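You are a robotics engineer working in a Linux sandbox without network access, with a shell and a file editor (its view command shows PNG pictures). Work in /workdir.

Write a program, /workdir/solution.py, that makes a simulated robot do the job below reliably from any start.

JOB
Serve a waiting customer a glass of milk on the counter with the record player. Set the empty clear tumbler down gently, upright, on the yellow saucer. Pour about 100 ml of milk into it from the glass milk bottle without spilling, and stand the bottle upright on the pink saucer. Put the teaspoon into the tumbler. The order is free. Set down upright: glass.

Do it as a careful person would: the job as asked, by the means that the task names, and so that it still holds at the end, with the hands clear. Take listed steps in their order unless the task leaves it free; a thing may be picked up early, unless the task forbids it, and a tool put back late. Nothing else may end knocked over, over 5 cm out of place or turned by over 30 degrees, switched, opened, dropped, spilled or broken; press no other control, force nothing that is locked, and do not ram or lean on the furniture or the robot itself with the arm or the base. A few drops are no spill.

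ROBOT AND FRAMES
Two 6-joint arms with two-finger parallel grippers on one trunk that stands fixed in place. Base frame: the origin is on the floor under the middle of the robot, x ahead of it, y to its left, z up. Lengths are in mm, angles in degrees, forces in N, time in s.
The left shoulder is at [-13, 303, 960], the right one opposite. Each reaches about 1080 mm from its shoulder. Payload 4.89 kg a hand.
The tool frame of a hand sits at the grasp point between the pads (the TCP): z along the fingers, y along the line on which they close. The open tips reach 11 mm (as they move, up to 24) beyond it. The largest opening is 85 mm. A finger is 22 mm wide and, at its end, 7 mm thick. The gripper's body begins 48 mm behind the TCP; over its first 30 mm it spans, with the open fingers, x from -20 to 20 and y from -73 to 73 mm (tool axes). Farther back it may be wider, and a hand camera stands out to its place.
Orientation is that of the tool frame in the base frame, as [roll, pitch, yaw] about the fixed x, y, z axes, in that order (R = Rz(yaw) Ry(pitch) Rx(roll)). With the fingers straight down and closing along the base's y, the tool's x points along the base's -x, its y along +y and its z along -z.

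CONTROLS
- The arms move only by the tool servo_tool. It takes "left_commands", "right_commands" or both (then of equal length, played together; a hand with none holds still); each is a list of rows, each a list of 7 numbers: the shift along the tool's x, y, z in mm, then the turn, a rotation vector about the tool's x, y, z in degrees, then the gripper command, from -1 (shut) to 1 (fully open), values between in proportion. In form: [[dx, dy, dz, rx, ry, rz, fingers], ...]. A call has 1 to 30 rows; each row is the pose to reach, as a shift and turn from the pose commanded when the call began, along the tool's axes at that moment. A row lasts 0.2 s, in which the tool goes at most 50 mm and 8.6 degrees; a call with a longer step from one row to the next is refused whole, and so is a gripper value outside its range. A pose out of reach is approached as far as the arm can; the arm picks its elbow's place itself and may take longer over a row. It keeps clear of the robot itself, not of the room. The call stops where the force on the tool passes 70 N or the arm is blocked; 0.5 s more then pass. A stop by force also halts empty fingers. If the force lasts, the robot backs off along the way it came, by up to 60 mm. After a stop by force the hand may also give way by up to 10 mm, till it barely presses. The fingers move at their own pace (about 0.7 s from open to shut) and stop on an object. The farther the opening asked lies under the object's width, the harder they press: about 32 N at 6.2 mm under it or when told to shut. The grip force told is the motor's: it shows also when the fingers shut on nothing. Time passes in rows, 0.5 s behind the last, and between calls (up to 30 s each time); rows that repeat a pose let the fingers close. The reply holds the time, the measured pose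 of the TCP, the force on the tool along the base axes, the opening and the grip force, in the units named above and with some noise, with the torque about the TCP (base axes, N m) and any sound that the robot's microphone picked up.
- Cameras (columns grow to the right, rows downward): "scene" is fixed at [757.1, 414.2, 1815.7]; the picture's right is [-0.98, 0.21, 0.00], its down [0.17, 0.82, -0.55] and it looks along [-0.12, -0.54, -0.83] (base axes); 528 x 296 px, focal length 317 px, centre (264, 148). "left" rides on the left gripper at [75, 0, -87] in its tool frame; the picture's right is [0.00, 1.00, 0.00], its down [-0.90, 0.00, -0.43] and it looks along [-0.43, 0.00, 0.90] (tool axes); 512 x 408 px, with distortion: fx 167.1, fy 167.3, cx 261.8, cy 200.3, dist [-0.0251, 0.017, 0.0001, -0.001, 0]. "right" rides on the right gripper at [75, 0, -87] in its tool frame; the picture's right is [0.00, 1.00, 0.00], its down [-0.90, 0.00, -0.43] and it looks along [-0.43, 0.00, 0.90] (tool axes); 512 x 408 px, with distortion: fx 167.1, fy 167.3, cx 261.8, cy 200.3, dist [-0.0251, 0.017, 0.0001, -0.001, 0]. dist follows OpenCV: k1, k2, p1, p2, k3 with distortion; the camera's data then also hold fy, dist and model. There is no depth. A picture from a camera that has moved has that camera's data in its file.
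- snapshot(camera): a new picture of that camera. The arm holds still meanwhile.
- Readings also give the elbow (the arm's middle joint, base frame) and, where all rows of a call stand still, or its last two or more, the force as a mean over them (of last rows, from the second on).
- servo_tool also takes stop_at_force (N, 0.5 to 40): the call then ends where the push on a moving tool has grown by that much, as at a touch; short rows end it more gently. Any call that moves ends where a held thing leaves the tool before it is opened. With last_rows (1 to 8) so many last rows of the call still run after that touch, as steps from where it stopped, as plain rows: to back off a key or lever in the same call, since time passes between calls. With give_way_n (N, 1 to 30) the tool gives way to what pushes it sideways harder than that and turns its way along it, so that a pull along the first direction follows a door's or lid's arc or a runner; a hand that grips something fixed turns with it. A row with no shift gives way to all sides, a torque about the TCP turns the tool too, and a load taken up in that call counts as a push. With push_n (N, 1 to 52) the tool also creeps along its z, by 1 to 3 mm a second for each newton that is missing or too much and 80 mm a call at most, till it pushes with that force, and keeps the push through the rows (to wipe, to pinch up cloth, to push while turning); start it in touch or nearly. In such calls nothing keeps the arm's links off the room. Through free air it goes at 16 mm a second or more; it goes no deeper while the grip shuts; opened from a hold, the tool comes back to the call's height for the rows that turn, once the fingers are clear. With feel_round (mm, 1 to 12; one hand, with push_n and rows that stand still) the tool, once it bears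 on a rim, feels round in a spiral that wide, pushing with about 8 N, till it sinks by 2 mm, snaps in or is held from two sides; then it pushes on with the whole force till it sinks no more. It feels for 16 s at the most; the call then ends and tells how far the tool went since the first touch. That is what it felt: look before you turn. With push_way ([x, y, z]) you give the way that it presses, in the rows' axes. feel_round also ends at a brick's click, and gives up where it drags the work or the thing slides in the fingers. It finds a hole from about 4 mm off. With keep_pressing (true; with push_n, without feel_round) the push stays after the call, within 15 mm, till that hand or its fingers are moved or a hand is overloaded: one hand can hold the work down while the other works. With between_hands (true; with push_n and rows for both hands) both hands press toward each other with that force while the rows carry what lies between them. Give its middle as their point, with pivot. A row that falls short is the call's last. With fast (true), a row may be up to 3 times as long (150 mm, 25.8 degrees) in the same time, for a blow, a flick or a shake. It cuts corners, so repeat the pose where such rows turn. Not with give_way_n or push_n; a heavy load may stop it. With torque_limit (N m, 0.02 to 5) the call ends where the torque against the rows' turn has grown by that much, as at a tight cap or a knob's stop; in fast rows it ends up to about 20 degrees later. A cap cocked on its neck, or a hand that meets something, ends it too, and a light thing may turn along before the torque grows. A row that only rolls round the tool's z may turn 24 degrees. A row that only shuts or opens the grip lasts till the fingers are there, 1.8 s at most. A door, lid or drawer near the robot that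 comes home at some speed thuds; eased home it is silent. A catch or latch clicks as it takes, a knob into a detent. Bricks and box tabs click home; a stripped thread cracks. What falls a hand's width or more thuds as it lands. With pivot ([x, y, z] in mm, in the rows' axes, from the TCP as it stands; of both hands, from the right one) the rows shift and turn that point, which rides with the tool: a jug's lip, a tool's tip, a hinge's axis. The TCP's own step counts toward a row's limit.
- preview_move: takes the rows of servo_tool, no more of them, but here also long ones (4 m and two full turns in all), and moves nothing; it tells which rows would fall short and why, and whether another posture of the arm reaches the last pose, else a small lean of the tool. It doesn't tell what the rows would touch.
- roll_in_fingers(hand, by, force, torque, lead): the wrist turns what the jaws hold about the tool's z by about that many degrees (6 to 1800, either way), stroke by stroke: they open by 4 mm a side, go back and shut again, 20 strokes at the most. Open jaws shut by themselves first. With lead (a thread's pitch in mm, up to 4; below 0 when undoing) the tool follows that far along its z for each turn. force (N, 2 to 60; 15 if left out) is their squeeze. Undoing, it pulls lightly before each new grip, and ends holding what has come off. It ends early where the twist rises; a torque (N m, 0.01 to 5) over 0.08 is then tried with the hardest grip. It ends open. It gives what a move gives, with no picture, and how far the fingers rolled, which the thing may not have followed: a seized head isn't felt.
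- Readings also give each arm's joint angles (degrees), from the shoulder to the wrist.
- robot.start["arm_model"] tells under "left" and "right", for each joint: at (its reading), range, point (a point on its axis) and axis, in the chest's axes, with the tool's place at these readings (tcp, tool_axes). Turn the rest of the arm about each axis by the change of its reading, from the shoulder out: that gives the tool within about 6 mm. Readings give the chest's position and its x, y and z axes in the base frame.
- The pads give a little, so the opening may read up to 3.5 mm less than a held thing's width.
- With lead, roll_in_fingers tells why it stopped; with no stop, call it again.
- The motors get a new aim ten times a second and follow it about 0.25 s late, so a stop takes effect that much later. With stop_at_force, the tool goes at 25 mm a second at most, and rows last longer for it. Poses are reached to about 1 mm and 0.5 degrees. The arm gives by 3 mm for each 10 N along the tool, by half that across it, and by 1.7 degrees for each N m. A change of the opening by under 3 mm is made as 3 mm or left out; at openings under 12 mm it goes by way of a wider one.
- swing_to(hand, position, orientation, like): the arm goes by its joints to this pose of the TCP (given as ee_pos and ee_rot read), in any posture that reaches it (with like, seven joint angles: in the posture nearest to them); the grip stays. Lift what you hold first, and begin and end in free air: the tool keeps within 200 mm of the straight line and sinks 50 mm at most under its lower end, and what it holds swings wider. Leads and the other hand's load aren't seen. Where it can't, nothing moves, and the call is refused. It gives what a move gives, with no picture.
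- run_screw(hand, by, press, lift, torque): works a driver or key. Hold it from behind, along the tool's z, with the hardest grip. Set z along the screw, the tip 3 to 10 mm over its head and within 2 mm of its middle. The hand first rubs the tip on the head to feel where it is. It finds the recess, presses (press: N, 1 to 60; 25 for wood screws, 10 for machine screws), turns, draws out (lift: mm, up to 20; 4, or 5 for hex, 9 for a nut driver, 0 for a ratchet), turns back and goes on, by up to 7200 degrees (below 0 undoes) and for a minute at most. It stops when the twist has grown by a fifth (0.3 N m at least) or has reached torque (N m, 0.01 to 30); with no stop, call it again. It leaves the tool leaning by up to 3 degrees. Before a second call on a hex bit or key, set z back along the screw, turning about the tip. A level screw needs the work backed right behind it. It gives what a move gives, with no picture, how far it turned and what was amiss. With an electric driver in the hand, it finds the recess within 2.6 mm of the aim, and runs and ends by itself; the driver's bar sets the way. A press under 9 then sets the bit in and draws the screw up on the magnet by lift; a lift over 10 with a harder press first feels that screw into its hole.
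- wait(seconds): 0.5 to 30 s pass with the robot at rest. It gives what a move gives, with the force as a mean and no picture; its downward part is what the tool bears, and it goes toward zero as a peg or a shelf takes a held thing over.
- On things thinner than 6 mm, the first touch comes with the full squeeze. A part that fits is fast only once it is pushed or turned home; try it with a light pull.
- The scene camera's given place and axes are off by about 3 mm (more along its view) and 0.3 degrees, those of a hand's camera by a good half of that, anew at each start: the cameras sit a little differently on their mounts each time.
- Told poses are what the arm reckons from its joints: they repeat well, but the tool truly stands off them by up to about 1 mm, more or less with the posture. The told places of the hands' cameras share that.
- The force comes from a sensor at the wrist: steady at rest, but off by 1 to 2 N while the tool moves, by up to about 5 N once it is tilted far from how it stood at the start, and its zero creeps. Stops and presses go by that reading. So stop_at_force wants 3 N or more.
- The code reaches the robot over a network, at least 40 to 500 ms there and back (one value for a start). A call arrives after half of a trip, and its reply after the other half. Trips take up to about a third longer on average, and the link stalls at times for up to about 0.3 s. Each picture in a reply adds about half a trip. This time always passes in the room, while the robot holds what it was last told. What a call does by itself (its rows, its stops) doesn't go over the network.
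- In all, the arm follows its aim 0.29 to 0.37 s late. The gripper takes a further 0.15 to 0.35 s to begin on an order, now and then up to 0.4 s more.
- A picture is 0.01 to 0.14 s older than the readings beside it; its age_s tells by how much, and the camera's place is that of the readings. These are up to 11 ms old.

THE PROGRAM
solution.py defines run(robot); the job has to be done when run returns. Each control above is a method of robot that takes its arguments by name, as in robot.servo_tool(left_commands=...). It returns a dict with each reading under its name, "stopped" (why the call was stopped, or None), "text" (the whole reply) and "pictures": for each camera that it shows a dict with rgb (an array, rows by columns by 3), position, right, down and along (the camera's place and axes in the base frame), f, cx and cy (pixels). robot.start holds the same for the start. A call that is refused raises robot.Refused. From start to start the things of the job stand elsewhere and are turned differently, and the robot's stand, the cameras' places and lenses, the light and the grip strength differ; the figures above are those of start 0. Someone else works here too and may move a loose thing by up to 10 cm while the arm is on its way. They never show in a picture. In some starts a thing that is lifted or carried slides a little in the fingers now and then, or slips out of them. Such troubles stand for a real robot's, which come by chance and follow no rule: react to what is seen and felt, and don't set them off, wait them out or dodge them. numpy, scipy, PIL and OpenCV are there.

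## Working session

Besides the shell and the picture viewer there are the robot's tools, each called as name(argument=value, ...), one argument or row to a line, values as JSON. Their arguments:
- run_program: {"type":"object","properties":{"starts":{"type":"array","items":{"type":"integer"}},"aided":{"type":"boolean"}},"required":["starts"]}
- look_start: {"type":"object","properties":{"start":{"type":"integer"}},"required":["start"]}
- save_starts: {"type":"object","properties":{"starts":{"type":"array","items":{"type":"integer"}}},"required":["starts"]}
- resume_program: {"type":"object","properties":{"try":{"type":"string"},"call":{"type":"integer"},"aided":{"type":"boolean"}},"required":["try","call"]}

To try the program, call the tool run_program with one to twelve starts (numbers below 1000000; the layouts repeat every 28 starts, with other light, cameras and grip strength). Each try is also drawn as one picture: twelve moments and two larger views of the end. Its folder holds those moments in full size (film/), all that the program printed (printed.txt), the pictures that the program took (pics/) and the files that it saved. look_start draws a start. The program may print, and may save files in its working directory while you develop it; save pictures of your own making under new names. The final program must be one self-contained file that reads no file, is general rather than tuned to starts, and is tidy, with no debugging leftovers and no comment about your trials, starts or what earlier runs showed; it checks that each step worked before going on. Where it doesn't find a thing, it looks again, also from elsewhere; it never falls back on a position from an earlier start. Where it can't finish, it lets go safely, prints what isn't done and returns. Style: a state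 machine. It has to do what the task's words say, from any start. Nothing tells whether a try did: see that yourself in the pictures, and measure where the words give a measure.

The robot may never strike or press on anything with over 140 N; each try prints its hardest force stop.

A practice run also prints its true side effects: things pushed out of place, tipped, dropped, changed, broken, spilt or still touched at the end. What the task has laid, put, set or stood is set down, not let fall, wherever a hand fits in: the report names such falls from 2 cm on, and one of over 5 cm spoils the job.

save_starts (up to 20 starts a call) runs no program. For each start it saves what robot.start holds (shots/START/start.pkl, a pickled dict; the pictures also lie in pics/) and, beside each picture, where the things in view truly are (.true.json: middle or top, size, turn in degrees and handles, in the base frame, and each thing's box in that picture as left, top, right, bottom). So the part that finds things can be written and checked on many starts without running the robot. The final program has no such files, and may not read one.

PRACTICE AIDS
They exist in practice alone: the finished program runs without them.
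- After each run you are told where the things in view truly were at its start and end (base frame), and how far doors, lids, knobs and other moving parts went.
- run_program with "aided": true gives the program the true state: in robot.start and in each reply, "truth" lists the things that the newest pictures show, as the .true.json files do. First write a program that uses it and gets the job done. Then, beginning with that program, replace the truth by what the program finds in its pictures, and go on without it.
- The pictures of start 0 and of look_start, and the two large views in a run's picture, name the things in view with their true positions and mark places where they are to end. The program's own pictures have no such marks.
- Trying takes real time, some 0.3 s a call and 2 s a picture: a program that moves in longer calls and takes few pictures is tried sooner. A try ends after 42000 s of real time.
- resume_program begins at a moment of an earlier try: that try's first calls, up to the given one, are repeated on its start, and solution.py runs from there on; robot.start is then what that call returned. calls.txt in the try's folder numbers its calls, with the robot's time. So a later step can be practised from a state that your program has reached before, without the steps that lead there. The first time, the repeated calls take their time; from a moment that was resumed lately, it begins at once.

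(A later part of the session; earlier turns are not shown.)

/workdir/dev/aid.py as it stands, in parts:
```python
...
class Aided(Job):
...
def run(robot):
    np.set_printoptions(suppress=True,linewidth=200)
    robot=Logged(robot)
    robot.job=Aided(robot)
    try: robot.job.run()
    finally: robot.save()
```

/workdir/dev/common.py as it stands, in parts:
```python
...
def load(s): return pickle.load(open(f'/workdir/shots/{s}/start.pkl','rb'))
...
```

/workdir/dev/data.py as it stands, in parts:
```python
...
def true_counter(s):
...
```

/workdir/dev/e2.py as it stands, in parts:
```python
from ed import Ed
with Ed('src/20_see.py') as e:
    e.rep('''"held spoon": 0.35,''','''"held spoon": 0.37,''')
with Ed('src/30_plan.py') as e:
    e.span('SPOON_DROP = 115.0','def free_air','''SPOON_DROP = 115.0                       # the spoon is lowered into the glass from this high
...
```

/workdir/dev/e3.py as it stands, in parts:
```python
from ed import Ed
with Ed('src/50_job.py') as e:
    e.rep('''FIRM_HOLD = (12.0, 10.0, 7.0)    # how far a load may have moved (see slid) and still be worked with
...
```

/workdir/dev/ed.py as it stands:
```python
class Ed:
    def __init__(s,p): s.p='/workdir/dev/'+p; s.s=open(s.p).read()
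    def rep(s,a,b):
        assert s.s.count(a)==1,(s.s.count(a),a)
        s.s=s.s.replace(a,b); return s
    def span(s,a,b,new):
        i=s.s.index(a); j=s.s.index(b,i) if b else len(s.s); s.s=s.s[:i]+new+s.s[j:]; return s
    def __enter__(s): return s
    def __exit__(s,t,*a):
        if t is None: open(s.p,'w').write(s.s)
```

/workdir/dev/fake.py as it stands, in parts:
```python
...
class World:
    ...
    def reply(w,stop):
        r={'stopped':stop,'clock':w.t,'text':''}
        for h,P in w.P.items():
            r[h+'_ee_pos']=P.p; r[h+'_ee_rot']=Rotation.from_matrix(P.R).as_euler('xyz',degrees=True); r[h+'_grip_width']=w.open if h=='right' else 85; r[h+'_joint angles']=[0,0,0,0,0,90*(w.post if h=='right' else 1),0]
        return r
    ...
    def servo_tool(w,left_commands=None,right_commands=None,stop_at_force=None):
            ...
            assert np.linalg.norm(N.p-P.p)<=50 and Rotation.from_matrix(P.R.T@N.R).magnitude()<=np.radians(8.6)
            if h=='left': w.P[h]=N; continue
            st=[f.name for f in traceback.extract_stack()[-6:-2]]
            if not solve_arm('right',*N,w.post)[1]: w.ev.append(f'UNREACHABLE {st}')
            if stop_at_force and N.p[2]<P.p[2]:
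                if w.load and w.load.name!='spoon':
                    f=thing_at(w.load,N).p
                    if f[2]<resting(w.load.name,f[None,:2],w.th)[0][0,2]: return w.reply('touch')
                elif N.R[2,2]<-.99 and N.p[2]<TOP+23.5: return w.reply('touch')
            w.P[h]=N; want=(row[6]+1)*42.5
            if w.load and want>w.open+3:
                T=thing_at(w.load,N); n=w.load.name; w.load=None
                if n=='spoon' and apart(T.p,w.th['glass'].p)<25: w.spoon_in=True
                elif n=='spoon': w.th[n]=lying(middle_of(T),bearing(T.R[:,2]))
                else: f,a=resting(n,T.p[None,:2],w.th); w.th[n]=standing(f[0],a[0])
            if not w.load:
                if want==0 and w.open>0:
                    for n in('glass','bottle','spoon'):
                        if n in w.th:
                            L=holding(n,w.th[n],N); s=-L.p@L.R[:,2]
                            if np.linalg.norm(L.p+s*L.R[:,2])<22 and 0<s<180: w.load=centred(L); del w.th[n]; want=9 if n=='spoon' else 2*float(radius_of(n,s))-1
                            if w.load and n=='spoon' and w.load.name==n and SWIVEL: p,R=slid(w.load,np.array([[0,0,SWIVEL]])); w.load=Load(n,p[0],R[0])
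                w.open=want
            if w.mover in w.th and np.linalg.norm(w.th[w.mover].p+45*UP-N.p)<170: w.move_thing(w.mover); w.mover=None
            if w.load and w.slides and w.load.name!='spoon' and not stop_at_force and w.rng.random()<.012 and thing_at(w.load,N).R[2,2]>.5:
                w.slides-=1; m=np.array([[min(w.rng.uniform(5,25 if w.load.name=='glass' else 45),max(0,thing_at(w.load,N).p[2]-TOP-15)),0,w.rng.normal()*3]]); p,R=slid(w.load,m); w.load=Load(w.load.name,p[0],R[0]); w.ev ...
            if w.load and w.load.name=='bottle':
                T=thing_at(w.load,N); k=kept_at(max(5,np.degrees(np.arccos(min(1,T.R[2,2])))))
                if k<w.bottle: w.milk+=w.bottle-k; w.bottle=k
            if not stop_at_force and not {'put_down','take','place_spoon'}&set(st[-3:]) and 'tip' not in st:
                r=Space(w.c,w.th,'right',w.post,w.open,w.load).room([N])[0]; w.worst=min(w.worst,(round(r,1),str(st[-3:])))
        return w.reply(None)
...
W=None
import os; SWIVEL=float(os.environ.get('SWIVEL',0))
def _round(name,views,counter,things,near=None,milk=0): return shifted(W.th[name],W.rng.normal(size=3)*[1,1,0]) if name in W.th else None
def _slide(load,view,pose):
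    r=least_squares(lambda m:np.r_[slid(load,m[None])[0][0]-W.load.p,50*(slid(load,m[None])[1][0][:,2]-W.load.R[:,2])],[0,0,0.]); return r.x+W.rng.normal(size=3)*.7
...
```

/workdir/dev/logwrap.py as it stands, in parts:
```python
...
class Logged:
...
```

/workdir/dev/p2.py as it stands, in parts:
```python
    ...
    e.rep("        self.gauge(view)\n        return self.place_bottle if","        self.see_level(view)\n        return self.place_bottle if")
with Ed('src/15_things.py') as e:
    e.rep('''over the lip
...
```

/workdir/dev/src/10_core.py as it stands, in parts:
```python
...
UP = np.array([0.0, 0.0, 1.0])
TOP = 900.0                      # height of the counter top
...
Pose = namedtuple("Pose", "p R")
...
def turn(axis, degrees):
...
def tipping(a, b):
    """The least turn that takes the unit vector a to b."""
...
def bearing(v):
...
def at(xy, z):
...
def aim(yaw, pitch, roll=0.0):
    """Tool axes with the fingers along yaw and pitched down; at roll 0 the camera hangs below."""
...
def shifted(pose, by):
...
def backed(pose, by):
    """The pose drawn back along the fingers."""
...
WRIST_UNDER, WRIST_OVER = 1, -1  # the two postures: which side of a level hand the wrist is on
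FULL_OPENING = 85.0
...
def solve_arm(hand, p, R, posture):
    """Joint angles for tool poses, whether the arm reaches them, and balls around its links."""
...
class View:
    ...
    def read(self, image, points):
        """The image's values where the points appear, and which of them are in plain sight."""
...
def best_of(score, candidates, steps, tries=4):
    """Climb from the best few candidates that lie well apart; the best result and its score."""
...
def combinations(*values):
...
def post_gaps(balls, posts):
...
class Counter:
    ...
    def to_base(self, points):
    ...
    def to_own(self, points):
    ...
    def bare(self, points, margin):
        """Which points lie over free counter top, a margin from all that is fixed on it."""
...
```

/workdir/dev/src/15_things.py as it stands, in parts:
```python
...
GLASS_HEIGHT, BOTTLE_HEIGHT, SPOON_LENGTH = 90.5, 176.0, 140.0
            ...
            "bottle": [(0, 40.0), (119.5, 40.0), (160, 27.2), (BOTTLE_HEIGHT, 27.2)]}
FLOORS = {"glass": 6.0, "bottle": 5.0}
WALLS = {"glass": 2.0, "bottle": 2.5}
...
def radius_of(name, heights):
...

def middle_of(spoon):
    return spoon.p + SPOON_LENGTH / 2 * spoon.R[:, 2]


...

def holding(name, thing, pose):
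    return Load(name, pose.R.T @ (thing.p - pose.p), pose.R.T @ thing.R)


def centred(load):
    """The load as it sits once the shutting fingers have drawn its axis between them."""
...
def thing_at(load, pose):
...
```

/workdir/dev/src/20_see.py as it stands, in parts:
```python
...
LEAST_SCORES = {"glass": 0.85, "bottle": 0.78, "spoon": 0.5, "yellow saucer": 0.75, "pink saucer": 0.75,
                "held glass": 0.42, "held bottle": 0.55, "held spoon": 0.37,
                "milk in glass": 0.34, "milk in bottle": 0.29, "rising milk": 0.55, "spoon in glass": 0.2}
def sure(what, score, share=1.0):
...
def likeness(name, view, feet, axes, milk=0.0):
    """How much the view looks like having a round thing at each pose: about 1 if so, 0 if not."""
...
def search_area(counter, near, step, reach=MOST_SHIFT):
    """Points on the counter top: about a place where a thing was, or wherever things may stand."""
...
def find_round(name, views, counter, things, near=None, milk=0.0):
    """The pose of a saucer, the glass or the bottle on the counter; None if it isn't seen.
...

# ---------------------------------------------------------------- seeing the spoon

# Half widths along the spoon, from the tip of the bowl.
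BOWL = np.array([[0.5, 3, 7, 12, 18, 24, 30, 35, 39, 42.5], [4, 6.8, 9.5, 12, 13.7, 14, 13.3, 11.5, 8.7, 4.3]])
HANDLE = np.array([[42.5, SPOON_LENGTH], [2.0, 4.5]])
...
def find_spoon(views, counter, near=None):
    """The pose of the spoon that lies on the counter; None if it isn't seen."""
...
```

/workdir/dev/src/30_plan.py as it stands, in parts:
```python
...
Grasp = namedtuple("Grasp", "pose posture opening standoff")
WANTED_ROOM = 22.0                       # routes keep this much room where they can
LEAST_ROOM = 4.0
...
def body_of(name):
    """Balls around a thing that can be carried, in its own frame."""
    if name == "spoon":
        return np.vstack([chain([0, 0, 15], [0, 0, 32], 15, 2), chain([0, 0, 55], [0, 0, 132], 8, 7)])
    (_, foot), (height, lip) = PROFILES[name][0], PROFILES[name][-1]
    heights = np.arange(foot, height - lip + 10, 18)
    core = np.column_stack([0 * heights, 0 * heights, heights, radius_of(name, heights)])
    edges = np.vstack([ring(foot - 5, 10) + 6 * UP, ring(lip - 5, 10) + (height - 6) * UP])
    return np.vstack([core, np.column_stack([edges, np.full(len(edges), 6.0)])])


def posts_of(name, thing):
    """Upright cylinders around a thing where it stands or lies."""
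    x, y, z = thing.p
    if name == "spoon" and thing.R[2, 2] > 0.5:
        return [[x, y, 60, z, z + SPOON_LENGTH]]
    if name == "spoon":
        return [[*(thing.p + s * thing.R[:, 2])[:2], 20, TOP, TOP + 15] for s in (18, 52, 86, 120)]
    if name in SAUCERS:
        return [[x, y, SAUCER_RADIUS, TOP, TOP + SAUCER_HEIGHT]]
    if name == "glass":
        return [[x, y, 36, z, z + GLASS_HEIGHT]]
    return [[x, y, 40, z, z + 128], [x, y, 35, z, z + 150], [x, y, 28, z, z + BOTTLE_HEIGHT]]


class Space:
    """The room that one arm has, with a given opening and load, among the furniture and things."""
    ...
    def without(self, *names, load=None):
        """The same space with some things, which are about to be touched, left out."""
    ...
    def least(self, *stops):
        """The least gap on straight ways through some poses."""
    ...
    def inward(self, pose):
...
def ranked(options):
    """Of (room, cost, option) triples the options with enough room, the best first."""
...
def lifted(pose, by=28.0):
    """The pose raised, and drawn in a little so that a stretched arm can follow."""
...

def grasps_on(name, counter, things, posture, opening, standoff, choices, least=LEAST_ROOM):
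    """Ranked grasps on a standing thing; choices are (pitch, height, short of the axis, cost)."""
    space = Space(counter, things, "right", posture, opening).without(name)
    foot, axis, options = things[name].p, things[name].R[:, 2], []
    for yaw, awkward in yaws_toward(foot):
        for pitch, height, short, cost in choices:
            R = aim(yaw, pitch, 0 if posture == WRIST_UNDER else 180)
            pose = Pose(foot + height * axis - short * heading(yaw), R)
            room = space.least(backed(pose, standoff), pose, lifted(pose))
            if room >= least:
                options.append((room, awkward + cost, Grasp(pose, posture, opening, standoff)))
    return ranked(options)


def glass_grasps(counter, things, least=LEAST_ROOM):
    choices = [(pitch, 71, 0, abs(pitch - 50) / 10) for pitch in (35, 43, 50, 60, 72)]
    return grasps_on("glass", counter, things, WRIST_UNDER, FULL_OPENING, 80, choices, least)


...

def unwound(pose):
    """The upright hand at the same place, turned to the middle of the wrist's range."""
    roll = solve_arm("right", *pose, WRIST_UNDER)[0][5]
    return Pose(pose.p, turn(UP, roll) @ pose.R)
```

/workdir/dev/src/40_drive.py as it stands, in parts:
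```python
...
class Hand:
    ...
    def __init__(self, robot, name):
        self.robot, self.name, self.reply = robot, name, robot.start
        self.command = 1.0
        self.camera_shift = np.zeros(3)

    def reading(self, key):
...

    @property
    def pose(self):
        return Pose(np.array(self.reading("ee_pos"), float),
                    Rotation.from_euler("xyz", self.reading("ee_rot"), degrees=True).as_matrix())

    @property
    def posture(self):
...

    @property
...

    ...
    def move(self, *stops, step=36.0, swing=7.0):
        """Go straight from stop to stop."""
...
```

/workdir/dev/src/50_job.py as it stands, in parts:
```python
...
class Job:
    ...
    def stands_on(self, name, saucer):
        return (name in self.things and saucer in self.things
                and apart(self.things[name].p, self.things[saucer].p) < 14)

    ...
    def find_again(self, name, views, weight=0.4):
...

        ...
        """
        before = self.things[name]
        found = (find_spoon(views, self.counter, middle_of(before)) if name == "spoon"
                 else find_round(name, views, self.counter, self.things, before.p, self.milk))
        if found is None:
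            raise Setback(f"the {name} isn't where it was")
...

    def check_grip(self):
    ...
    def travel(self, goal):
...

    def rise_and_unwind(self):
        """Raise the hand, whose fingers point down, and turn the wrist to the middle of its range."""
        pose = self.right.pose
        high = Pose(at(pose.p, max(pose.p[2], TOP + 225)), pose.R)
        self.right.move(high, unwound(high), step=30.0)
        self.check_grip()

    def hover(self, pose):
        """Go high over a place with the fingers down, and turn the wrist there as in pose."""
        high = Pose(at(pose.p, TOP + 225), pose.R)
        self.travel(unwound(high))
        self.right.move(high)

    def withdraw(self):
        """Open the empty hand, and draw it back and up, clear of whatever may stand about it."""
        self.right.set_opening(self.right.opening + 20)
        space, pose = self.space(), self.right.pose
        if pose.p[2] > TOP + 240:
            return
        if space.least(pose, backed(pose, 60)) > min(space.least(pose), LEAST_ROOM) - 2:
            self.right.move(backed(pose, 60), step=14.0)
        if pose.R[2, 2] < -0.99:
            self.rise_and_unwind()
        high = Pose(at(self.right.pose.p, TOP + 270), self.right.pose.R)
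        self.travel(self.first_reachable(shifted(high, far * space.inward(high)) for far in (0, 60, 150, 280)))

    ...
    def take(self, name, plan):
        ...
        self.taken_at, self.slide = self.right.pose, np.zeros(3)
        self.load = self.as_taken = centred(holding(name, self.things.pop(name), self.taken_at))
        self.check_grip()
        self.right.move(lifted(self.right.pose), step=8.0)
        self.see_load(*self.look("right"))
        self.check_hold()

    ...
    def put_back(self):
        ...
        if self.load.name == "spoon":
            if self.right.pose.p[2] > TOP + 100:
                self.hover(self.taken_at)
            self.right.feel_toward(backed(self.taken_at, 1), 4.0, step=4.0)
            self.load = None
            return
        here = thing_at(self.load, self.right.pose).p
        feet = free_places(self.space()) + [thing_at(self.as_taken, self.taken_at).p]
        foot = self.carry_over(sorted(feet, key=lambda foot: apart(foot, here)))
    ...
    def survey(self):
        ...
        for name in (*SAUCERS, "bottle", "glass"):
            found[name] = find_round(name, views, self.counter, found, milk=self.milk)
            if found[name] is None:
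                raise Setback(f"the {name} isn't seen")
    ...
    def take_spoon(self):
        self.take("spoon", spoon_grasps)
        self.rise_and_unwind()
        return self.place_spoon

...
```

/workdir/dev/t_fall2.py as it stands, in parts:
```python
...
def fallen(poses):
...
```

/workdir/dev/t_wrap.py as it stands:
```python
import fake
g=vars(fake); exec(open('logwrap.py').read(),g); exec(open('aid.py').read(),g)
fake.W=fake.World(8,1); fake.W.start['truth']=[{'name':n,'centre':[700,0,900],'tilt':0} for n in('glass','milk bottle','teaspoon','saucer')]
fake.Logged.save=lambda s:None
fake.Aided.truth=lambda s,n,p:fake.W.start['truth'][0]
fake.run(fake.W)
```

```bash
cd /workdir/dev; export OMP_NUM_THREADS=1 OPENBLAS_NUM_THREADS=1; cat > e4.py <<'E'
from ed import Ed
with Ed('src/15_things.py') as e:
    e.rep('''def middle_of(spoon):
''','''def lies(thing):
    return thing.R[2, 2] < 0.5


def middle_of(spoon):
''')
    e.rep('''def holding(name, thing, pose):''','''def fallen(places):
    """Feet and axes of the glass on its side; a place is x and y of its middle, and where its mouth points."""
    axes = Rotation.from_rotvec(np.radians(places[:, 2:]) * UP).apply(aim(0, -GLASS_TAPER)[:, 2])
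    middles = np.column_stack([places[:, :2], np.full(len(places), TOP + radius_of("glass", GLASS_HEIGHT / 2))])
    return middles - GLASS_HEIGHT / 2 * axes, axes


def holding(name, thing, pose):''')
    e.rep('''FLOORS = {''','''GLASS_TAPER = 3.2                        # how far its wall leans out
FLOORS = {''')
with Ed('src/20_see.py') as e:
    e.rep('''"held glass": 0.42,''','''"fallen glass": 1.25, "held glass": 0.42,''')
    e.rep('''

# ---------------------------------------------------------------- seeing the spoon
''','''

def find_fallen_glass(views, counter, before=None):
    """The pose of the glass on its side, anywhere or close to where it lay; None if it isn't seen so."""
    def score(places):
        return sum(likeness("glass", view, *fallen(places)) for view in views) / np.sqrt(len(views))

    points, yaws, share = search_area(counter, None, 6), np.arange(0, 360, 15), 1.0
    if before:
        points = search_area(counter, before.p + GLASS_HEIGHT / 2 * before.R[:, 2], 2, 24)
        yaws, share = bearing(before.R[:, 2]) + np.arange(-12, 13, 4), 0.45
    places = np.array([[x, y, yaw] for x, y, _ in points[counter.bare(points, 0)] for yaw in yaws])
    place, best = best_of(score, places, [3, 3, 6], 12)
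    feet, _ = fallen(place[None])
    return Pose(feet[0], aim(place[2], -GLASS_TAPER)) if sure("fallen glass", best, share) else None


# ---------------------------------------------------------------- seeing the spoon
''')
with Ed('src/30_plan.py') as e:
    e.rep('''    if name == "spoon" and thing.R[2, 2] > 0.5:
        return [[x, y, 60, z, z + SPOON_LENGTH]]
    if name == "spoon":
        return [[*(thing.p + s * thing.R[:, 2])[:2], 20, TOP, TOP + 15] for s in (18, 52, 86, 120)]
''','''    if lies(thing):
        spots, radius, height = ((18, 52, 86, 120), 20, 15) if name == "spoon" else ((22, 68), 44, 72)
        return [[*(thing.p + spot * thing.R[:, 2])[:2], radius, TOP, TOP + height] for spot in spots]
    if name == "spoon":
        return [[x, y, 60, z, z + SPOON_LENGTH]]
''')
    e.rep('''def glass_grasps(counter, things, least=LEAST_ROOM):
''','''def fallen_glass_grasps(counter, things, least):
    """Ranked grasps from above that slant toward the foot, so that the glass can be stood up."""
    glass, options = things["glass"], []
    space = Space(counter, things, "right", WRIST_UNDER, FULL_OPENING).without("glass")
    for slant, twist in combinations([24, 30, 37, 45], [0, -6, 6, -12, 12]):
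        pose = Pose(glass.p + 68 * glass.R[:, 2], aim(bearing(glass.R[:, 2]) + twist, 90 + slant))
        room = min(space.least(turning_point(space, pose), backed(pose, 80)),
                   space.least(backed(pose, 80), pose, lifted(pose)))
        if room >= least:
            options.append((room, abs(twist) / 2 + abs(slant - 37) / 4,
                            Grasp(pose, WRIST_UNDER, FULL_OPENING, 80)))
    return ranked(options)


def glass_grasps(counter, things, least=LEAST_ROOM):
    if lies(things["glass"]):
        return fallen_glass_grasps(counter, things, least)
''')
    e.span('def unwound(pose):',None,'')
    e.rep('''def grasps_on(name,''','''def unwound(pose):
    """The hand, whose fingers point straight down, turned to the middle of the wrist's range."""
    roll = solve_arm("right", *pose, WRIST_UNDER)[0][5]
    return Pose(pose.p, turn(UP, roll) @ pose.R)


def turning_point(space, pose):
    """The hand with its fingers straight down, high over a pose or nearer in, where the wrist can turn."""
    high = Pose(at(pose.p, max(pose.p[2], TOP + 225)), tipping(pose.R[:, 2], -UP) @ pose.R)
    return max((shifted(high, far * space.inward(high)) for far in (0, 60, 120, 200)),
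               key=lambda option: min(space.least(option, unwound(option)), WANTED_ROOM))


def grasps_on(name,''')
    e.s=e.s.rstrip('\n')+'\n'
with Ed('src/40_drive.py') as e:
    e.rep('''    @property
    def opening(self):''','''    @property
    def wound(self):
        return self.posture == WRIST_UNDER and abs(self.reading("joint angles")[6]) > 75

    @property
    def opening(self):''')
with Ed('src/50_job.py') as e:
    e.rep('''        return (name in self.things and saucer in self.things
''','''        return (name in self.things and saucer in self.things and not lies(self.things[name])
''')
    e.rep('''        found = (find_spoon(views, self.counter, middle_of(before)) if name == "spoon"
                 else find_round(name, views, self.counter, self.things, before.p, self.milk))
''','''        if name == "spoon":
            found = find_spoon(views, self.counter, middle_of(before))
        elif lies(before):
            found = find_fallen_glass(views, self.counter, before)
        else:
            found = find_round(name, views, self.counter, self.things, before.p, self.milk)
''')
    e.span('    def rise_and_unwind(self):','    def withdraw(self):','''    def rise_and_unwind(self):
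        """Raise the hand, point its fingers down, and turn the wrist to the middle of its range."""
        high = turning_point(self.space(), self.right.pose)
        self.travel(high)
        self.right.move(unwound(high))
        self.check_grip()

    def wind_for(self, pose):
        """Go high over a place with the fingers down, and turn the wrist there as a pose needs it."""
        high = turning_point(self.space(), pose)
        self.travel(unwound(high))
        self.right.move(high)

''')
    e.rep('''        space, pose = self.space(), self.right.pose
        if pose.p[2] > TOP + 240:
            return
        if space.least(pose, backed(pose, 60)) > min(space.least(pose), LEAST_ROOM) - 2:
            self.right.move(backed(pose, 60), step=14.0)
        if pose.R[2, 2] < -0.99:
            self.rise_and_unwind()
        high = Pose(at(self.right.pose.p, TOP + 270), self.right.pose.R)
''','''        space, pose = self.space(), self.right.pose
        way_back = space.least(pose, backed(pose, 60)) > min(space.least(pose), LEAST_ROOM) - 2
        if way_back and pose.p[2] < TOP + 240:
            self.right.move(backed(pose, 60), step=14.0)
        if self.right.wound:
            self.rise_and_unwind()
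        high = Pose(at(self.right.pose.p, max(self.right.pose.p[2], TOP + 270)), self.right.pose.R)
''')
    e.rep('''            if name == "spoon":
                self.hover(grasps[0].pose)
''','''            if lies(self.things[name]):
                self.wind_for(grasps[0].pose)
''')
    e.rep('''        self.load = self.as_taken = centred(holding(name, self.things.pop(name), self.taken_at))
        self.check_grip()
        self.right.move(lifted(self.right.pose), step=8.0)
''','''        thing = self.things.pop(name)
        self.load = self.as_taken = centred(holding(name, thing, self.taken_at))
        self.check_grip()
        self.right.move(lifted(self.right.pose), step=8.0)
        if lies(thing):
            self.rise_and_unwind()
''')
    e.rep('''            if self.right.pose.p[2] > TOP + 100:
                self.hover(self.taken_at)
''','''            if self.right.pose.p[2] > TOP + 100:
                self.wind_for(self.taken_at)
                self.travel(backed(self.taken_at, 80))
''')
    e.rep('''[thing_at(self.as_taken, self.taken_at).p]''','''[at(thing_at(self.as_taken, self.taken_at).p, TOP)]''')
    e.rep('''        self.take("spoon", spoon_grasps)
        self.rise_and_unwind()
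''','''        self.take("spoon", spoon_grasps)
''')
    e.rep('''            found[name] = find_round(name, views, self.counter, found, milk=self.milk)
''','''            toppled = name == "glass" and self.setbacks and find_fallen_glass(views, self.counter)
            self.milk = 0.0 if toppled else self.milk
            found[name] = toppled or find_round(name, views, self.counter, found, milk=self.milk)
''')
E
python e4.py
python - <<'E'
s=open('/workdir/dev/fake.py').read()
s=s.replace("r[h+'_joint angles']=[0,0,0,0,0,90*(w.post if h=='right' else 1),0]","r[h+'_joint angles']=[0,0,0,0,0,90*(w.post if h=='right' else 1),solve_arm('right',*P,w.post)[0][5]]")
s=s.replace("if name in W.th else None\n","if name in W.th and not lies(W.th[name]) else None\nfind_fallen_glass=lambda v,c,b=None:W.th['glass'] if 'glass' in W.th and lies(W.th['glass']) else None\n",1)
s=s.replace("""            if w.mover in w.th and""","""            if TOPPLE and not w.toppled and w.load and w.load.name=='glass' and 'carry_over' in [f.name for f in traceback.extract_stack()]:
                w.toppled=True; c0=thing_at(w.load,N).p; w.load=None; w.open=0
                while True:
                    pl=np.r_[c0[:2]+w.rng.normal(size=2)*80,w.rng.uniform(0,360)]; T=Pose(fallen(pl[None])[0][0],aim(pl[2],-3.2)); ps=np.array(posts_of('glass',T)); b=np.c_[ps[:,:2],np.full(2,TOP+5),ps[:,2]]
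                    others=np.array([p for k,t in w.th.items() for p in posts_of(k,t)],float)
                    if all(w.c.bare(x[:3],36) for x in b) and post_gaps(b,others).min()>-8: break
                w.th['glass']=T; w.ev.append(f'toppled {w.c.to_own(at(pl,0))[:2]} {pl[2]:.0f}'); return w.reply('left the tool')
            if w.mover in w.th and""")
s=s.replace("import os; SWIVEL","import os; TOPPLE=os.environ.get('TOPPLE'); World.toppled=False; SWIVEL")
s=s.replace("elif N.R[2,2]<-.99 and N.p[2]<TOP+23.5","elif N.R[2,2]<-.99 and N.p[2]<TOP+23.5")
open('/workdir/dev/fake.py','w').write(s)
E
(TOPPLE=1 python fake.py "[0]" "range(0,28,2)" > f1.txt 2>&1 &  TOPPLE=1 python fake.py "[0]" "range(1,28,2)" > f2.txt 2>&1; wait); cat f1.txt f2.txt | sed 's/place_glass: a move was stopped: left the tool/DROP/; s/pour [-0-9/]* hid [0-9.]*/pour/g' | cut -c1-330
```

```text
0 0 FAIL t181 p82 cpu4 ml 0 14.7 | glass / DROP / neck / glass / take_glass: there is no room to grasp the glass / glass / take_glass: there is no room to grasp the glass / glass / take_glass: there is no room to grasp the glass / glass / take_glass: there is no room to grasp the glass / glass / take_glass: there is no room to g
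2 0 OK  t307 p98 cpu5 ml 100 12.8 | glass / DROP / glass / body / pour / pour / pour / spoon | toppled [ 290.5 -183.3] 115
4 0 OK  t206 p49 cpu3 ml 100 12.8 | glass / DROP / glass / body / pour / spoon | toppled [ 281.9 -222.3] 179
6 0 OK  t202 p48 cpu3 ml 100 19.4 | glass / DROP / glass / body / pour / spoon | toppled [ 352.  -317.2] 179
8 0 OK  t228 p59 cpu4 ml 100 5.5 | glass / DROP / glass / neck / body / pour / spoon | toppled [ 173.7 -298.5] 54
10 0 FAIL t183 p82 cpu5 ml 0 13.6 | glass / DROP / neck / glass / take_glass: there is no room to grasp the glass / glass / take_glass: there is no room to grasp the glass / glass / take_glass: there is no room to grasp the glass / glass / take_glass: there is no room to grasp the glass / glass / take_glass: there is no room to 
12 0 FAIL t179 p82 cpu4 ml 0 19.5 | glass / DROP / neck / glass / take_glass: there is no room to grasp the glass / glass / take_glass: there is no room to grasp the glass / glass / take_glass: there is no room to grasp the glass / glass / take_glass: there is no room to grasp the glass / glass / take_glass: there is no room to 
14 0 FAIL t180 p82 cpu4 ml 0 13.1 | glass / DROP / neck / glass / take_glass: there is no room to grasp the glass / glass / take_glass: there is no room to grasp the glass / glass / take_glass: there is no room to grasp the glass / glass / take_glass: there is no room to grasp the glass / glass / take_glass: there is no room to 
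16 0 OK  t237 p60 cpu5 ml 100 12.8 | glass / DROP / neck / glass / body / pour / spoon | toppled [ 347.  -311.9] 277
18 0 OK  t210 p50 cpu3 ml 100 9.1 | glass / DROP / glass / body / pour / spoon | toppled [ 483.6 -300.3] 225
20 0 FAIL t184 p82 cpu6 ml 0 12.3 | glass / DROP / neck / glass / take_glass: there is no room to grasp the glass / glass / take_glass: there is no room to grasp the glass / glass / take_glass: there is no room to grasp the glass / glass / take_glass: there is no room to grasp the glass / glass / take_glass: there is no room to 
22 0 OK  t200 p52 cpu3 ml 100 13.2 | glass / DROP / glass / body / pour / spoon | toppled [ 413.  -298.1] 240
24 0 OK  t206 p50 cpu3 ml 100 18.9 | glass / DROP / glass / body / pour / spoon | toppled [ 270.3 -304.4] 168
26 0 FAIL t186 p85 cpu4 ml 0 20.6 | glass / DROP / neck / glass / take_glass: there is no room to grasp the glass / glass / take_glass: there is no room to grasp the glass / glass / take_glass: there is no room to grasp the glass / glass / take_glass: there is no room to grasp the glass / glass / take_glass: there is no room to 
1 0 OK  t211 p51 cpu3 ml 100 12.8 | glass / DROP / glass / body / pour / spoon | toppled [ 366.2 -318.6] 101
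3 0 FAIL t184 p82 cpu3 ml 0 12.8 | glass / DROP / neck / glass / take_glass: there is no room to grasp the glass / glass / take_glass: there is no room to grasp the glass / glass / take_glass: there is no room to grasp the glass / glass / take_glass: there is no room to grasp the glass / glass / take_glass: there is no room to g
5 0 OK  t235 p62 cpu4 ml 100 19.4 | glass / DROP / neck / glass / body / pour / spoon | toppled [ 266.3 -342.4] 255
7 0 FAIL t182 p82 cpu4 ml 0 27.1 | glass / DROP / neck / glass / take_glass: there is no room to grasp the glass / glass / take_glass: there is no room to grasp the glass / glass / take_glass: there is no room to grasp the glass / glass / take_glass: there is no room to grasp the glass / glass / take_glass: there is no room to g
9 0 OK  t205 p51 cpu4 ml 100 19.3 | glass / DROP / glass / body / pour / spoon | toppled [ 282.4 -325.4] 133
11 0 FAIL t181 p82 cpu5 ml 0 26.0 | glass / DROP / neck / glass / take_glass: there is no room to grasp the glass / glass / take_glass: there is no room to grasp the glass / glass / take_glass: there is no room to grasp the glass / glass / take_glass: there is no room to grasp the glass / glass / take_glass: there is no room to 
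13 0 FAIL t183 p82 cpu3 ml 0 26.9 | glass / DROP / neck / glass / take_glass: there is no room to grasp the glass / glass / take_glass: there is no room to grasp the glass / glass / take_glass: there is no room to grasp the glass / glass / take_glass: there is no room to grasp the glass / glass / take_glass: there is no room to 
15 0 FAIL t179 p82 cpu3 ml 0 26.8 | glass / DROP / neck / glass / take_glass: there is no room to grasp the glass / glass / take_glass: there is no room to grasp the glass / glass / take_glass: there is no room to grasp the glass / glass / take_glass: there is no room to grasp the glass / glass / take_glass: there is no room to 
17 0 OK  t199 p50 cpu3 ml 100 11.3 | glass / DROP / glass / body / pour / spoon | toppled [ 181.5 -315.1] 293
19 0 FAIL t180 p82 cpu4 ml 0 13.4 | glass / DROP / neck / glass / take_glass: there is no room to grasp the glass / glass / take_glass: there is no room to grasp the glass / glass / take_glass: there is no room to grasp the glass / glass / take_glass: there is no room to grasp the glass / glass / take_glass: there is no room to 
21 0 OK  t203 p50 cpu3 ml 101 18.7 | glass / DROP / glass / body / pour / spoon | toppled [ 325.6 -307.7] 236
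23 0 OK  t200 p48 cpu3 ml 100 12.8 | glass / DROP / glass / body / pour / spoon | toppled [ 231.9 -314.3] 306
25 0 OK  t202 p53 cpu3 ml 100 19.5 | glass / DROP / glass / body / pour / spoon | toppled [ 152.9 -309. ] 50
27 0 OK  t201 p51 cpu3 ml 100 20.2 | glass / DROP / glass / body / pour / spoon | toppled [ 157.3 -279.8] 322
```

```bash
cd /workdir/dev; export OMP_NUM_THREADS=1 OPENBLAS_NUM_THREADS=1; cat > t_fall3.py <<'E'
from data import *
c=true_counter(0)
def ok(T,slants,flip):
    space=Space(c,{},'right',1,85.)
    for slant in slants:
        for twist in (0,-8,8):
            pose=Pose(T.p+68*T.R[:,2],aim(bearing(T.R[:,2])+twist,90+slant,180*flip))
            if space.least(backed(pose,80),pose,lifted(pose))>=4 and space.least(turning_point(space,pose),backed(pose,80))>=4: return True
    return False
print('yaw       ',' '.join('%3d'%y for y in range(0,360,20)))
for x in (100,200,280,360,440):
    for y in (-330,-240,-150):
        row=[]
        for yaw in range(0,360,20):
            m=c.to_base([x,y,0]); T=Pose(fallen(np.array([[m[0],m[1],yaw]]))[0][0],aim(yaw,-3.2))
            row.append(('A' if ok(T,(24,30,37,45),0) else '.')+('a' if ok(T,(16,),0) else '.')+('B' if ok(T,(0,10,24,37),1) else '.'))
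        print(x,y,' ',' '.join(row))
E
python t_fall3.py
```

```text
yaw          0  20  40  60  80 100 120 140 160 180 200 220 240 260 280 300 320 340
100 -330   AaB AaB AaB AaB AaB AaB AaB AaB AaB AaB AaB AaB AaB AaB AaB .aB AaB AaB
100 -240   AaB AaB AaB AaB AaB AaB AaB AaB AaB AaB AaB AaB AaB AaB AaB AaB AaB AaB
100 -150   AaB AaB AaB AaB AaB AaB AaB AaB AaB AaB AaB AaB AaB AaB AaB AaB AaB AaB
200 -330   .aB .aB AaB AaB AaB AaB AaB AaB AaB AaB .aB .aB .aB .aB AaB AaB .aB .aB
200 -240   .aB .aB .aB AaB AaB AaB AaB AaB AaB AaB AaB AaB AaB AaB AaB AaB AaB .aB
200 -150   ..B ... ... .aB AaB AaB AaB A.. ... AaB AaB AaB AaB AaB AaB AaB AaB .aB
280 -330   ..B ..B ..B .aB AaB AaB AaB AaB AaB AaB .aB .aB AaB AaB AaB .aB ..B ..B
280 -240   ..B ..B ..B ..B .aB AaB AaB AaB AaB AaB AaB AaB AaB AaB AaB .aB ..B ..B
280 -150   ... ... ... ..B ..B .aB AaB A.. ... AaB AaB AaB AaB AaB AaB .aB ..B ..B
360 -330   ... ... ... ... ... AaB AaB AaB AaB AaB .aB .aB AaB Aa. ... ... ... ...
360 -240   ... ... ... ... ... ... AaB AaB AaB AaB AaB AaB AaB AaB ... ... ... ...
360 -150   ... ... ... ... ... ... ... ... ... AaB AaB AaB AaB AaB ... ... ... ...
440 -330   ... ... ... ... ... ... A.B A.B AaB ..B .a. ... ... ... ... ... ... ...
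440 -240   ... ... ... ... ... ... ... A.B AaB AaB AaB A.B A.B A.. ... ... ... ...
440 -150   ... ... ... ... ... ... ... ... A.B A.B A.B A.B A.B A.. ... ... ... ...
```

```bash
cd /workdir/dev; export OMP_NUM_THREADS=1 OPENBLAS_NUM_THREADS=1; sed -n 20,32p ../runs/010_start8/calls.txt | cut -c1-150
python - <<'E'
from ed import Ed
with Ed('aid.py') as e:
    e.rep('''    robot=Logged(robot)
    robot.job=Aided(robot)
''','''    resumed='scene' not in (robot.start.get('pictures') or {})
    robot=Logged(robot)
    if resumed:
        r=robot.servo_tool(right_commands=[[0,0,0,0,0,0,1]]); pics={c:robot.snapshot(camera=c)['pictures'][c] for c in ('left','right','scene')}
        robot.start={**r,'pictures':pics}; robot.log[0]=('start',{},robot.start)
    robot.job=Aided(robot); robot.job.setbacks=int(resumed)
''')
E
python t_wrap.py | tail -3; cat src/*.py logwrap.py aid.py > ../solution.py
```

```text
20 34.7 s servo_tool
21 36.9 s servo_tool
22 38.7 s servo_tool
23 38.8 s snapshot
24 41.6 s servo_tool
25 43.2 s servo_tool
26 45.3 s servo_tool
27 46.9 s servo_tool
28 48.7 s servo_tool
29 51.2 s servo_tool
30 51.3 s snapshot
31 53.6 s servo_tool
32 53.7 s snapshot
[124 86 191s] CHECK_SPOON
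[125 86 191s] FINISH
Served, with 100 ml of milk.
```

resume_program(
  try="010_start8",
  call=27,
  aided=true,
)

```text
start 8: the program ran to its end; ended at 145 s after 54 calls; force stops 0; side effects: milk bottle is still touched; picture: runs/013_start8/film.png
truly, at the start (base frame, mm): glass middle [766.0, -255.0, 945.0], turned 47.0 degrees; saucer middle [786.0, -116.0, 907.0], turned -165.0 degrees; milk bottle middle [1040.0, 6.0, 987.0], turned -150.0 degrees; saucer middle [652.0, 142.0, 907.0], turned -167.0 degrees; teaspoon middle [637.0, -246.0, 907.0], turned 133.0 degrees; record player power switch middle [723.0, -365.0, 975.0], turned to -0.0 degrees (shut 0.0, open 50.0)
truly, at the end (base frame, mm): glass middle [787.0, -109.0, 950.0], turned -130.0 degrees; saucer middle [789.0, -112.0, 907.0], turned -165.0 degrees; milk bottle middle [1069.0, -48.0, 1036.0], turned 176.0 degrees; saucer middle [652.0, 142.0, 907.0], turned -167.0 degrees; teaspoon middle [637.0, -248.0, 907.0], turned 142.0 degrees; wine tap middle [885.0, 70.0, 1242.0], turned to 0.0 degrees (shut 0.0, open 55.0); ribbon print button middle [955.0, 302.0, 1017.0], slid to -0.0 (shut 0.0, open 3.0); flap bag middle [1019.0, 101.0, 1505.0], turned -94.0 degrees; open tote middle [1023.0, -201.0, 1553.0], turned -92.0 degrees; printer ribbon roll middle [1025.0, 350.0, 1053.0], turned -90.0 degrees; ribbon printer lead middle [1130.0, 327.0, 925.0]; ribbon printer middle [880.0, 350.0, 965.0], turned -90.0 degrees
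truly, parts that move: record player power switch turns from 0 (shut) to 50 (open) degrees: -0 at the start, -0 to -0 on the way, -0 at the end; record platter turns from 0 (shut) to 360 (open) degrees: -0 at the start, -0 to -0 on the way, -0 at the end; record speed dial turns from 0 (shut) to 90 (open) degrees: 0 at the start, 0 to 0 on the way, 0 at the end; wine tap turns from 0 (shut) to 55 (open) degrees: 0 at the start, 0 to 0 on the way, 0 at the end; ribbon print button slides from 0 (shut) to 3 (open) mm: -0 at the start, -0 to -0 on the way, -0 at the end; wrapping fifth column first drawer slides from 0 (shut) to 408 (open) mm: 0 at the start, 0 to 0 on the way, 0 at the end; ribbon printer power switch turns from 0 (shut) to 50 (open) degrees: -0 at the start, -0 to -0 on the way, -0 at the end
[4 4 49s] FIND_ROOM
[5 5 49s] SURVEY
    score yellow saucer 2.39  
    score pink saucer 1.8  
    score bottle 0.94  
    score fallen glass 1.7  
    score spoon 0.84  
[21 16 61s]   counter [559.4  72.1   0. ] -0.21 yellow saucer [ 787. -110.  900.] err [-2.3  2. ] | pink saucer [651. 141. 900.] err [-0.6 -1.5] | bottle [1040.    7.  900.] err [-0.3  0.6] | glass [ 671. -182.  931.] err [ 15.4 -42.2] | spoon [ 638. -250.  906.] err [ 1.2 -2.2]
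[21 16 61s] TAKE_GLASS
    score fallen glass 1.03 0.45 
[27 21 88s]   again off 2.7 glass [ 674. -181.  931.] err [ 17.9 -41.3]
  INHAND 31 97.6 glass [17.1 -0.1 15.2] 0.3 70.3 ['take', 'take_glass', 'state']
    score held glass 0.62  
[35 28 104s]   load glass slide [ 0.5  0.  -0.2] w 70.3 err [ 0.5 -1.3 -0.1]
[35 28 104s] PLACE_GLASS
    score held glass 0.83  
[40 32 108s]   load glass slide [ 0.5 -0.2 -0.1] w 70.3 err [ 1.3 -0.5 -0.6]
    score yellow saucer 1.43 0.62 
[40 32 108s]   again off 2.0 yellow saucer [ 787. -111.  900.] err [-2.2  1.2]
    score yellow saucer 1.73 0.62 
[49 40 121s]   again off 4.5 yellow saucer [ 785. -112.  900.] err [-3.7  0.2]
    score glass 1.02 0.62 
[49 40 121s]   again off 1.8 glass [ 786. -111.  905.] err [-0.9 -1.7]
[49 40 121s] TAKE_BOTTLE
    score bottle 0.8 0.62 
[53 43 128s]   again off 4.3 bottle [1037.    3.  900.] err [-3.3 -2.5]
    score milk in bottle 0.22  REJECTED
    score bottle 0.91 0.62 
[56 45 130s]   again off 2.1 bottle [1036.    2.  900.] err [-4.4 -4.3]
    score milk in bottle 0.22  REJECTED
  INHAND 60 139.2 bottle [67.3 -1.1 54.3] 1.4 53.6 ['take', 'take_bottle', 'state']
    score held bottle 0.77  
[62 50 139s]   load bottle slide [11.9 -2.5 -7.2] w 53.6 err [5.5 0.4 1.1]
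take_bottle: the bottle has slid in the fingers
[62 50 139s] RECOVER
  INHAND 63 142.2 bottle [63.4 -1.2 62.9] 1.7 52.9 ['travel', 'carry_over', 'put_back', 'recover']
    score held bottle 0.78  
[65 52 142s]   load bottle slide [ 42.8  -0.2 -17.2] w 52.9 err [20.6  1.2 26. ]
  INHAND 66 144.1 bottle [63.7 -1.2 63.6] -6.1 52.9 ['put_down', 'put_back', 'recover', 'state']
recover: the arm fell short of its aim
[66 53 144s] LET_GO
let_go: the arm fell short of its aim
Not done: only 0 ml of milk are poured; the bottle isn't on the pink saucer; the teaspoon isn't in the tumbler; the hand has found no safe place for what it holds
```

```bash
cd /workdir/dev; export OMP_NUM_THREADS=1 OPENBLAS_NUM_THREADS=1; python multi.py 2 1.6 013_8:53,56,62,65; python - <<'E'
import pickle,numpy as np
log=pickle.load(open('/workdir/runs/013_start8/log.pkl','rb'))
for i,(n,k,r) in enumerate(log):
    if i<50 or n=='note': continue
    b=[t for t in r.get('truth',[]) if t['name']=='milk bottle']
    print(i,n,len(k.get('right_commands',[])),r.get('right_ee_pos'),r.get('right_ee_rot'),r.get('right_grip_width'),r.get('right_force'),r.get('right_joint angles'),r.get('stopped'),(b[0]['centre'],b[0]['tilt']) if b else '')
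E
grep -A12 -m1 TAKE_BOTTLE ../runs/009_start8/printed.txt | cut -c1-200;  grep -i -A12 -m1 "bottle" ../runs/008_start8/printed.txt | cut -c1-200 | head -5
```

```text
50 servo_tool 1 [731.3, -123.9, 1021.9] [180.0, 49.5, -167.1] 61.0 [2.0, -1.6, -0.3] [13.4, 23.3, 0.0, 105.7, 178.5, 90.3, 0.3] None ([1040.0, 6.0, 987.0], 0)
51 servo_tool 11 [997.1, -40.2, 1089.3] [-179.6, 65.0, -130.8] 61.0 [1.2, -3.1, -0.4] [5.8, 60.4, 0.0, 38.9, 156.8, 51.8, -21.7] None ([1040.0, 6.0, 987.0], 0)
53 snapshot 0 None None None None None None ([1040.0, 6.0, 987.0], 0)
54 servo_tool 2 [994.9, -44.3, 1089.2] [-179.6, 65.1, -131.3] 61.0 [1.3, -2.8, -0.6] [5.6, 59.5, 0.0, 40.6, 157.8, 52.1, -21.4] None ([1040.0, 6.0, 987.0], 0)
56 snapshot 0 None None None None None None ([1040.0, 6.0, 987.0], 0)
57 servo_tool 2 [994.1, -45.6, 1089.7] [178.8, 64.9, -132.8] 61.0 [1.6, -2.3, -0.4] [5.5, 59.3, 0.0, 40.8, 157.4, 51.8, -21.1] None ([1040.0, 6.0, 987.0], 0)
58 servo_tool 12 [1029.3, -5.4, 1064.3] [-179.5, 64.8, -130.7] 61.4 [1.3, -4.1, 0.2] [7.9, 73.0, 0.0, 17.3, 148.5, 53.7, -20.4] None ([1040.0, 6.0, 988.0], 0)
59 servo_tool 1 [1028.4, -5.9, 1066.6] [-178.7, 65.4, -130.2] 58.1 [1.8, -5.6, 3.6] [7.9, 72.5, 0.0, 18.4, 149.9, 53.9, -20.1] None ([1041.0, 7.0, 988.0], 0)
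60 servo_tool 5 [1021.5, -8.5, 1092.0] [-179.7, 64.8, -131.1] 53.6 [1.6, -2.7, -6.0] [7.8, 69.3, 0.0, 20.6, 148.1, 53.9, -20.3] None ([1036.0, 6.0, 1008.0], 2)
62 snapshot 0 None None None None None None ([1035.0, 6.0, 1008.0], 2)
63 servo_tool 6 [1051.1, -51.5, 1120.0] [179.7, 58.4, -164.8] 52.9 [1.8, -2.2, -5.8] [12.5, 71.3, 0.0, 9.1, 138.7, 87.5, -1.4] None ([1071.0, -47.0, 1033.0], 2)
65 snapshot 0 None None None None None None ([1071.0, -47.0, 1033.0], 2)
66 servo_tool 5 [1050.3, -52.1, 1124.0] [179.8, 57.3, -164.8] 52.9 [1.5, -2.1, -5.8] [12.5, 73.2, 0.0, 3.7, 134.2, 87.5, -1.5] None ([1069.0, -48.0, 1036.0], 3)
67 servo_tool 6 [1050.1, -52.2, 1123.9] [179.8, 57.2, -164.8] 52.9 [1.8, -2.0, -5.9] [12.5, 73.1, 0.0, 3.9, 134.2, 87.5, -1.5] None ([1069.0, -48.0, 1036.0], 3)
Not done: the tumbler isn't on the yellow saucer; only 0 ml of milk are poured; the bottle isn't on the pink saucer; the teaspoon isn't in the tumbler
```

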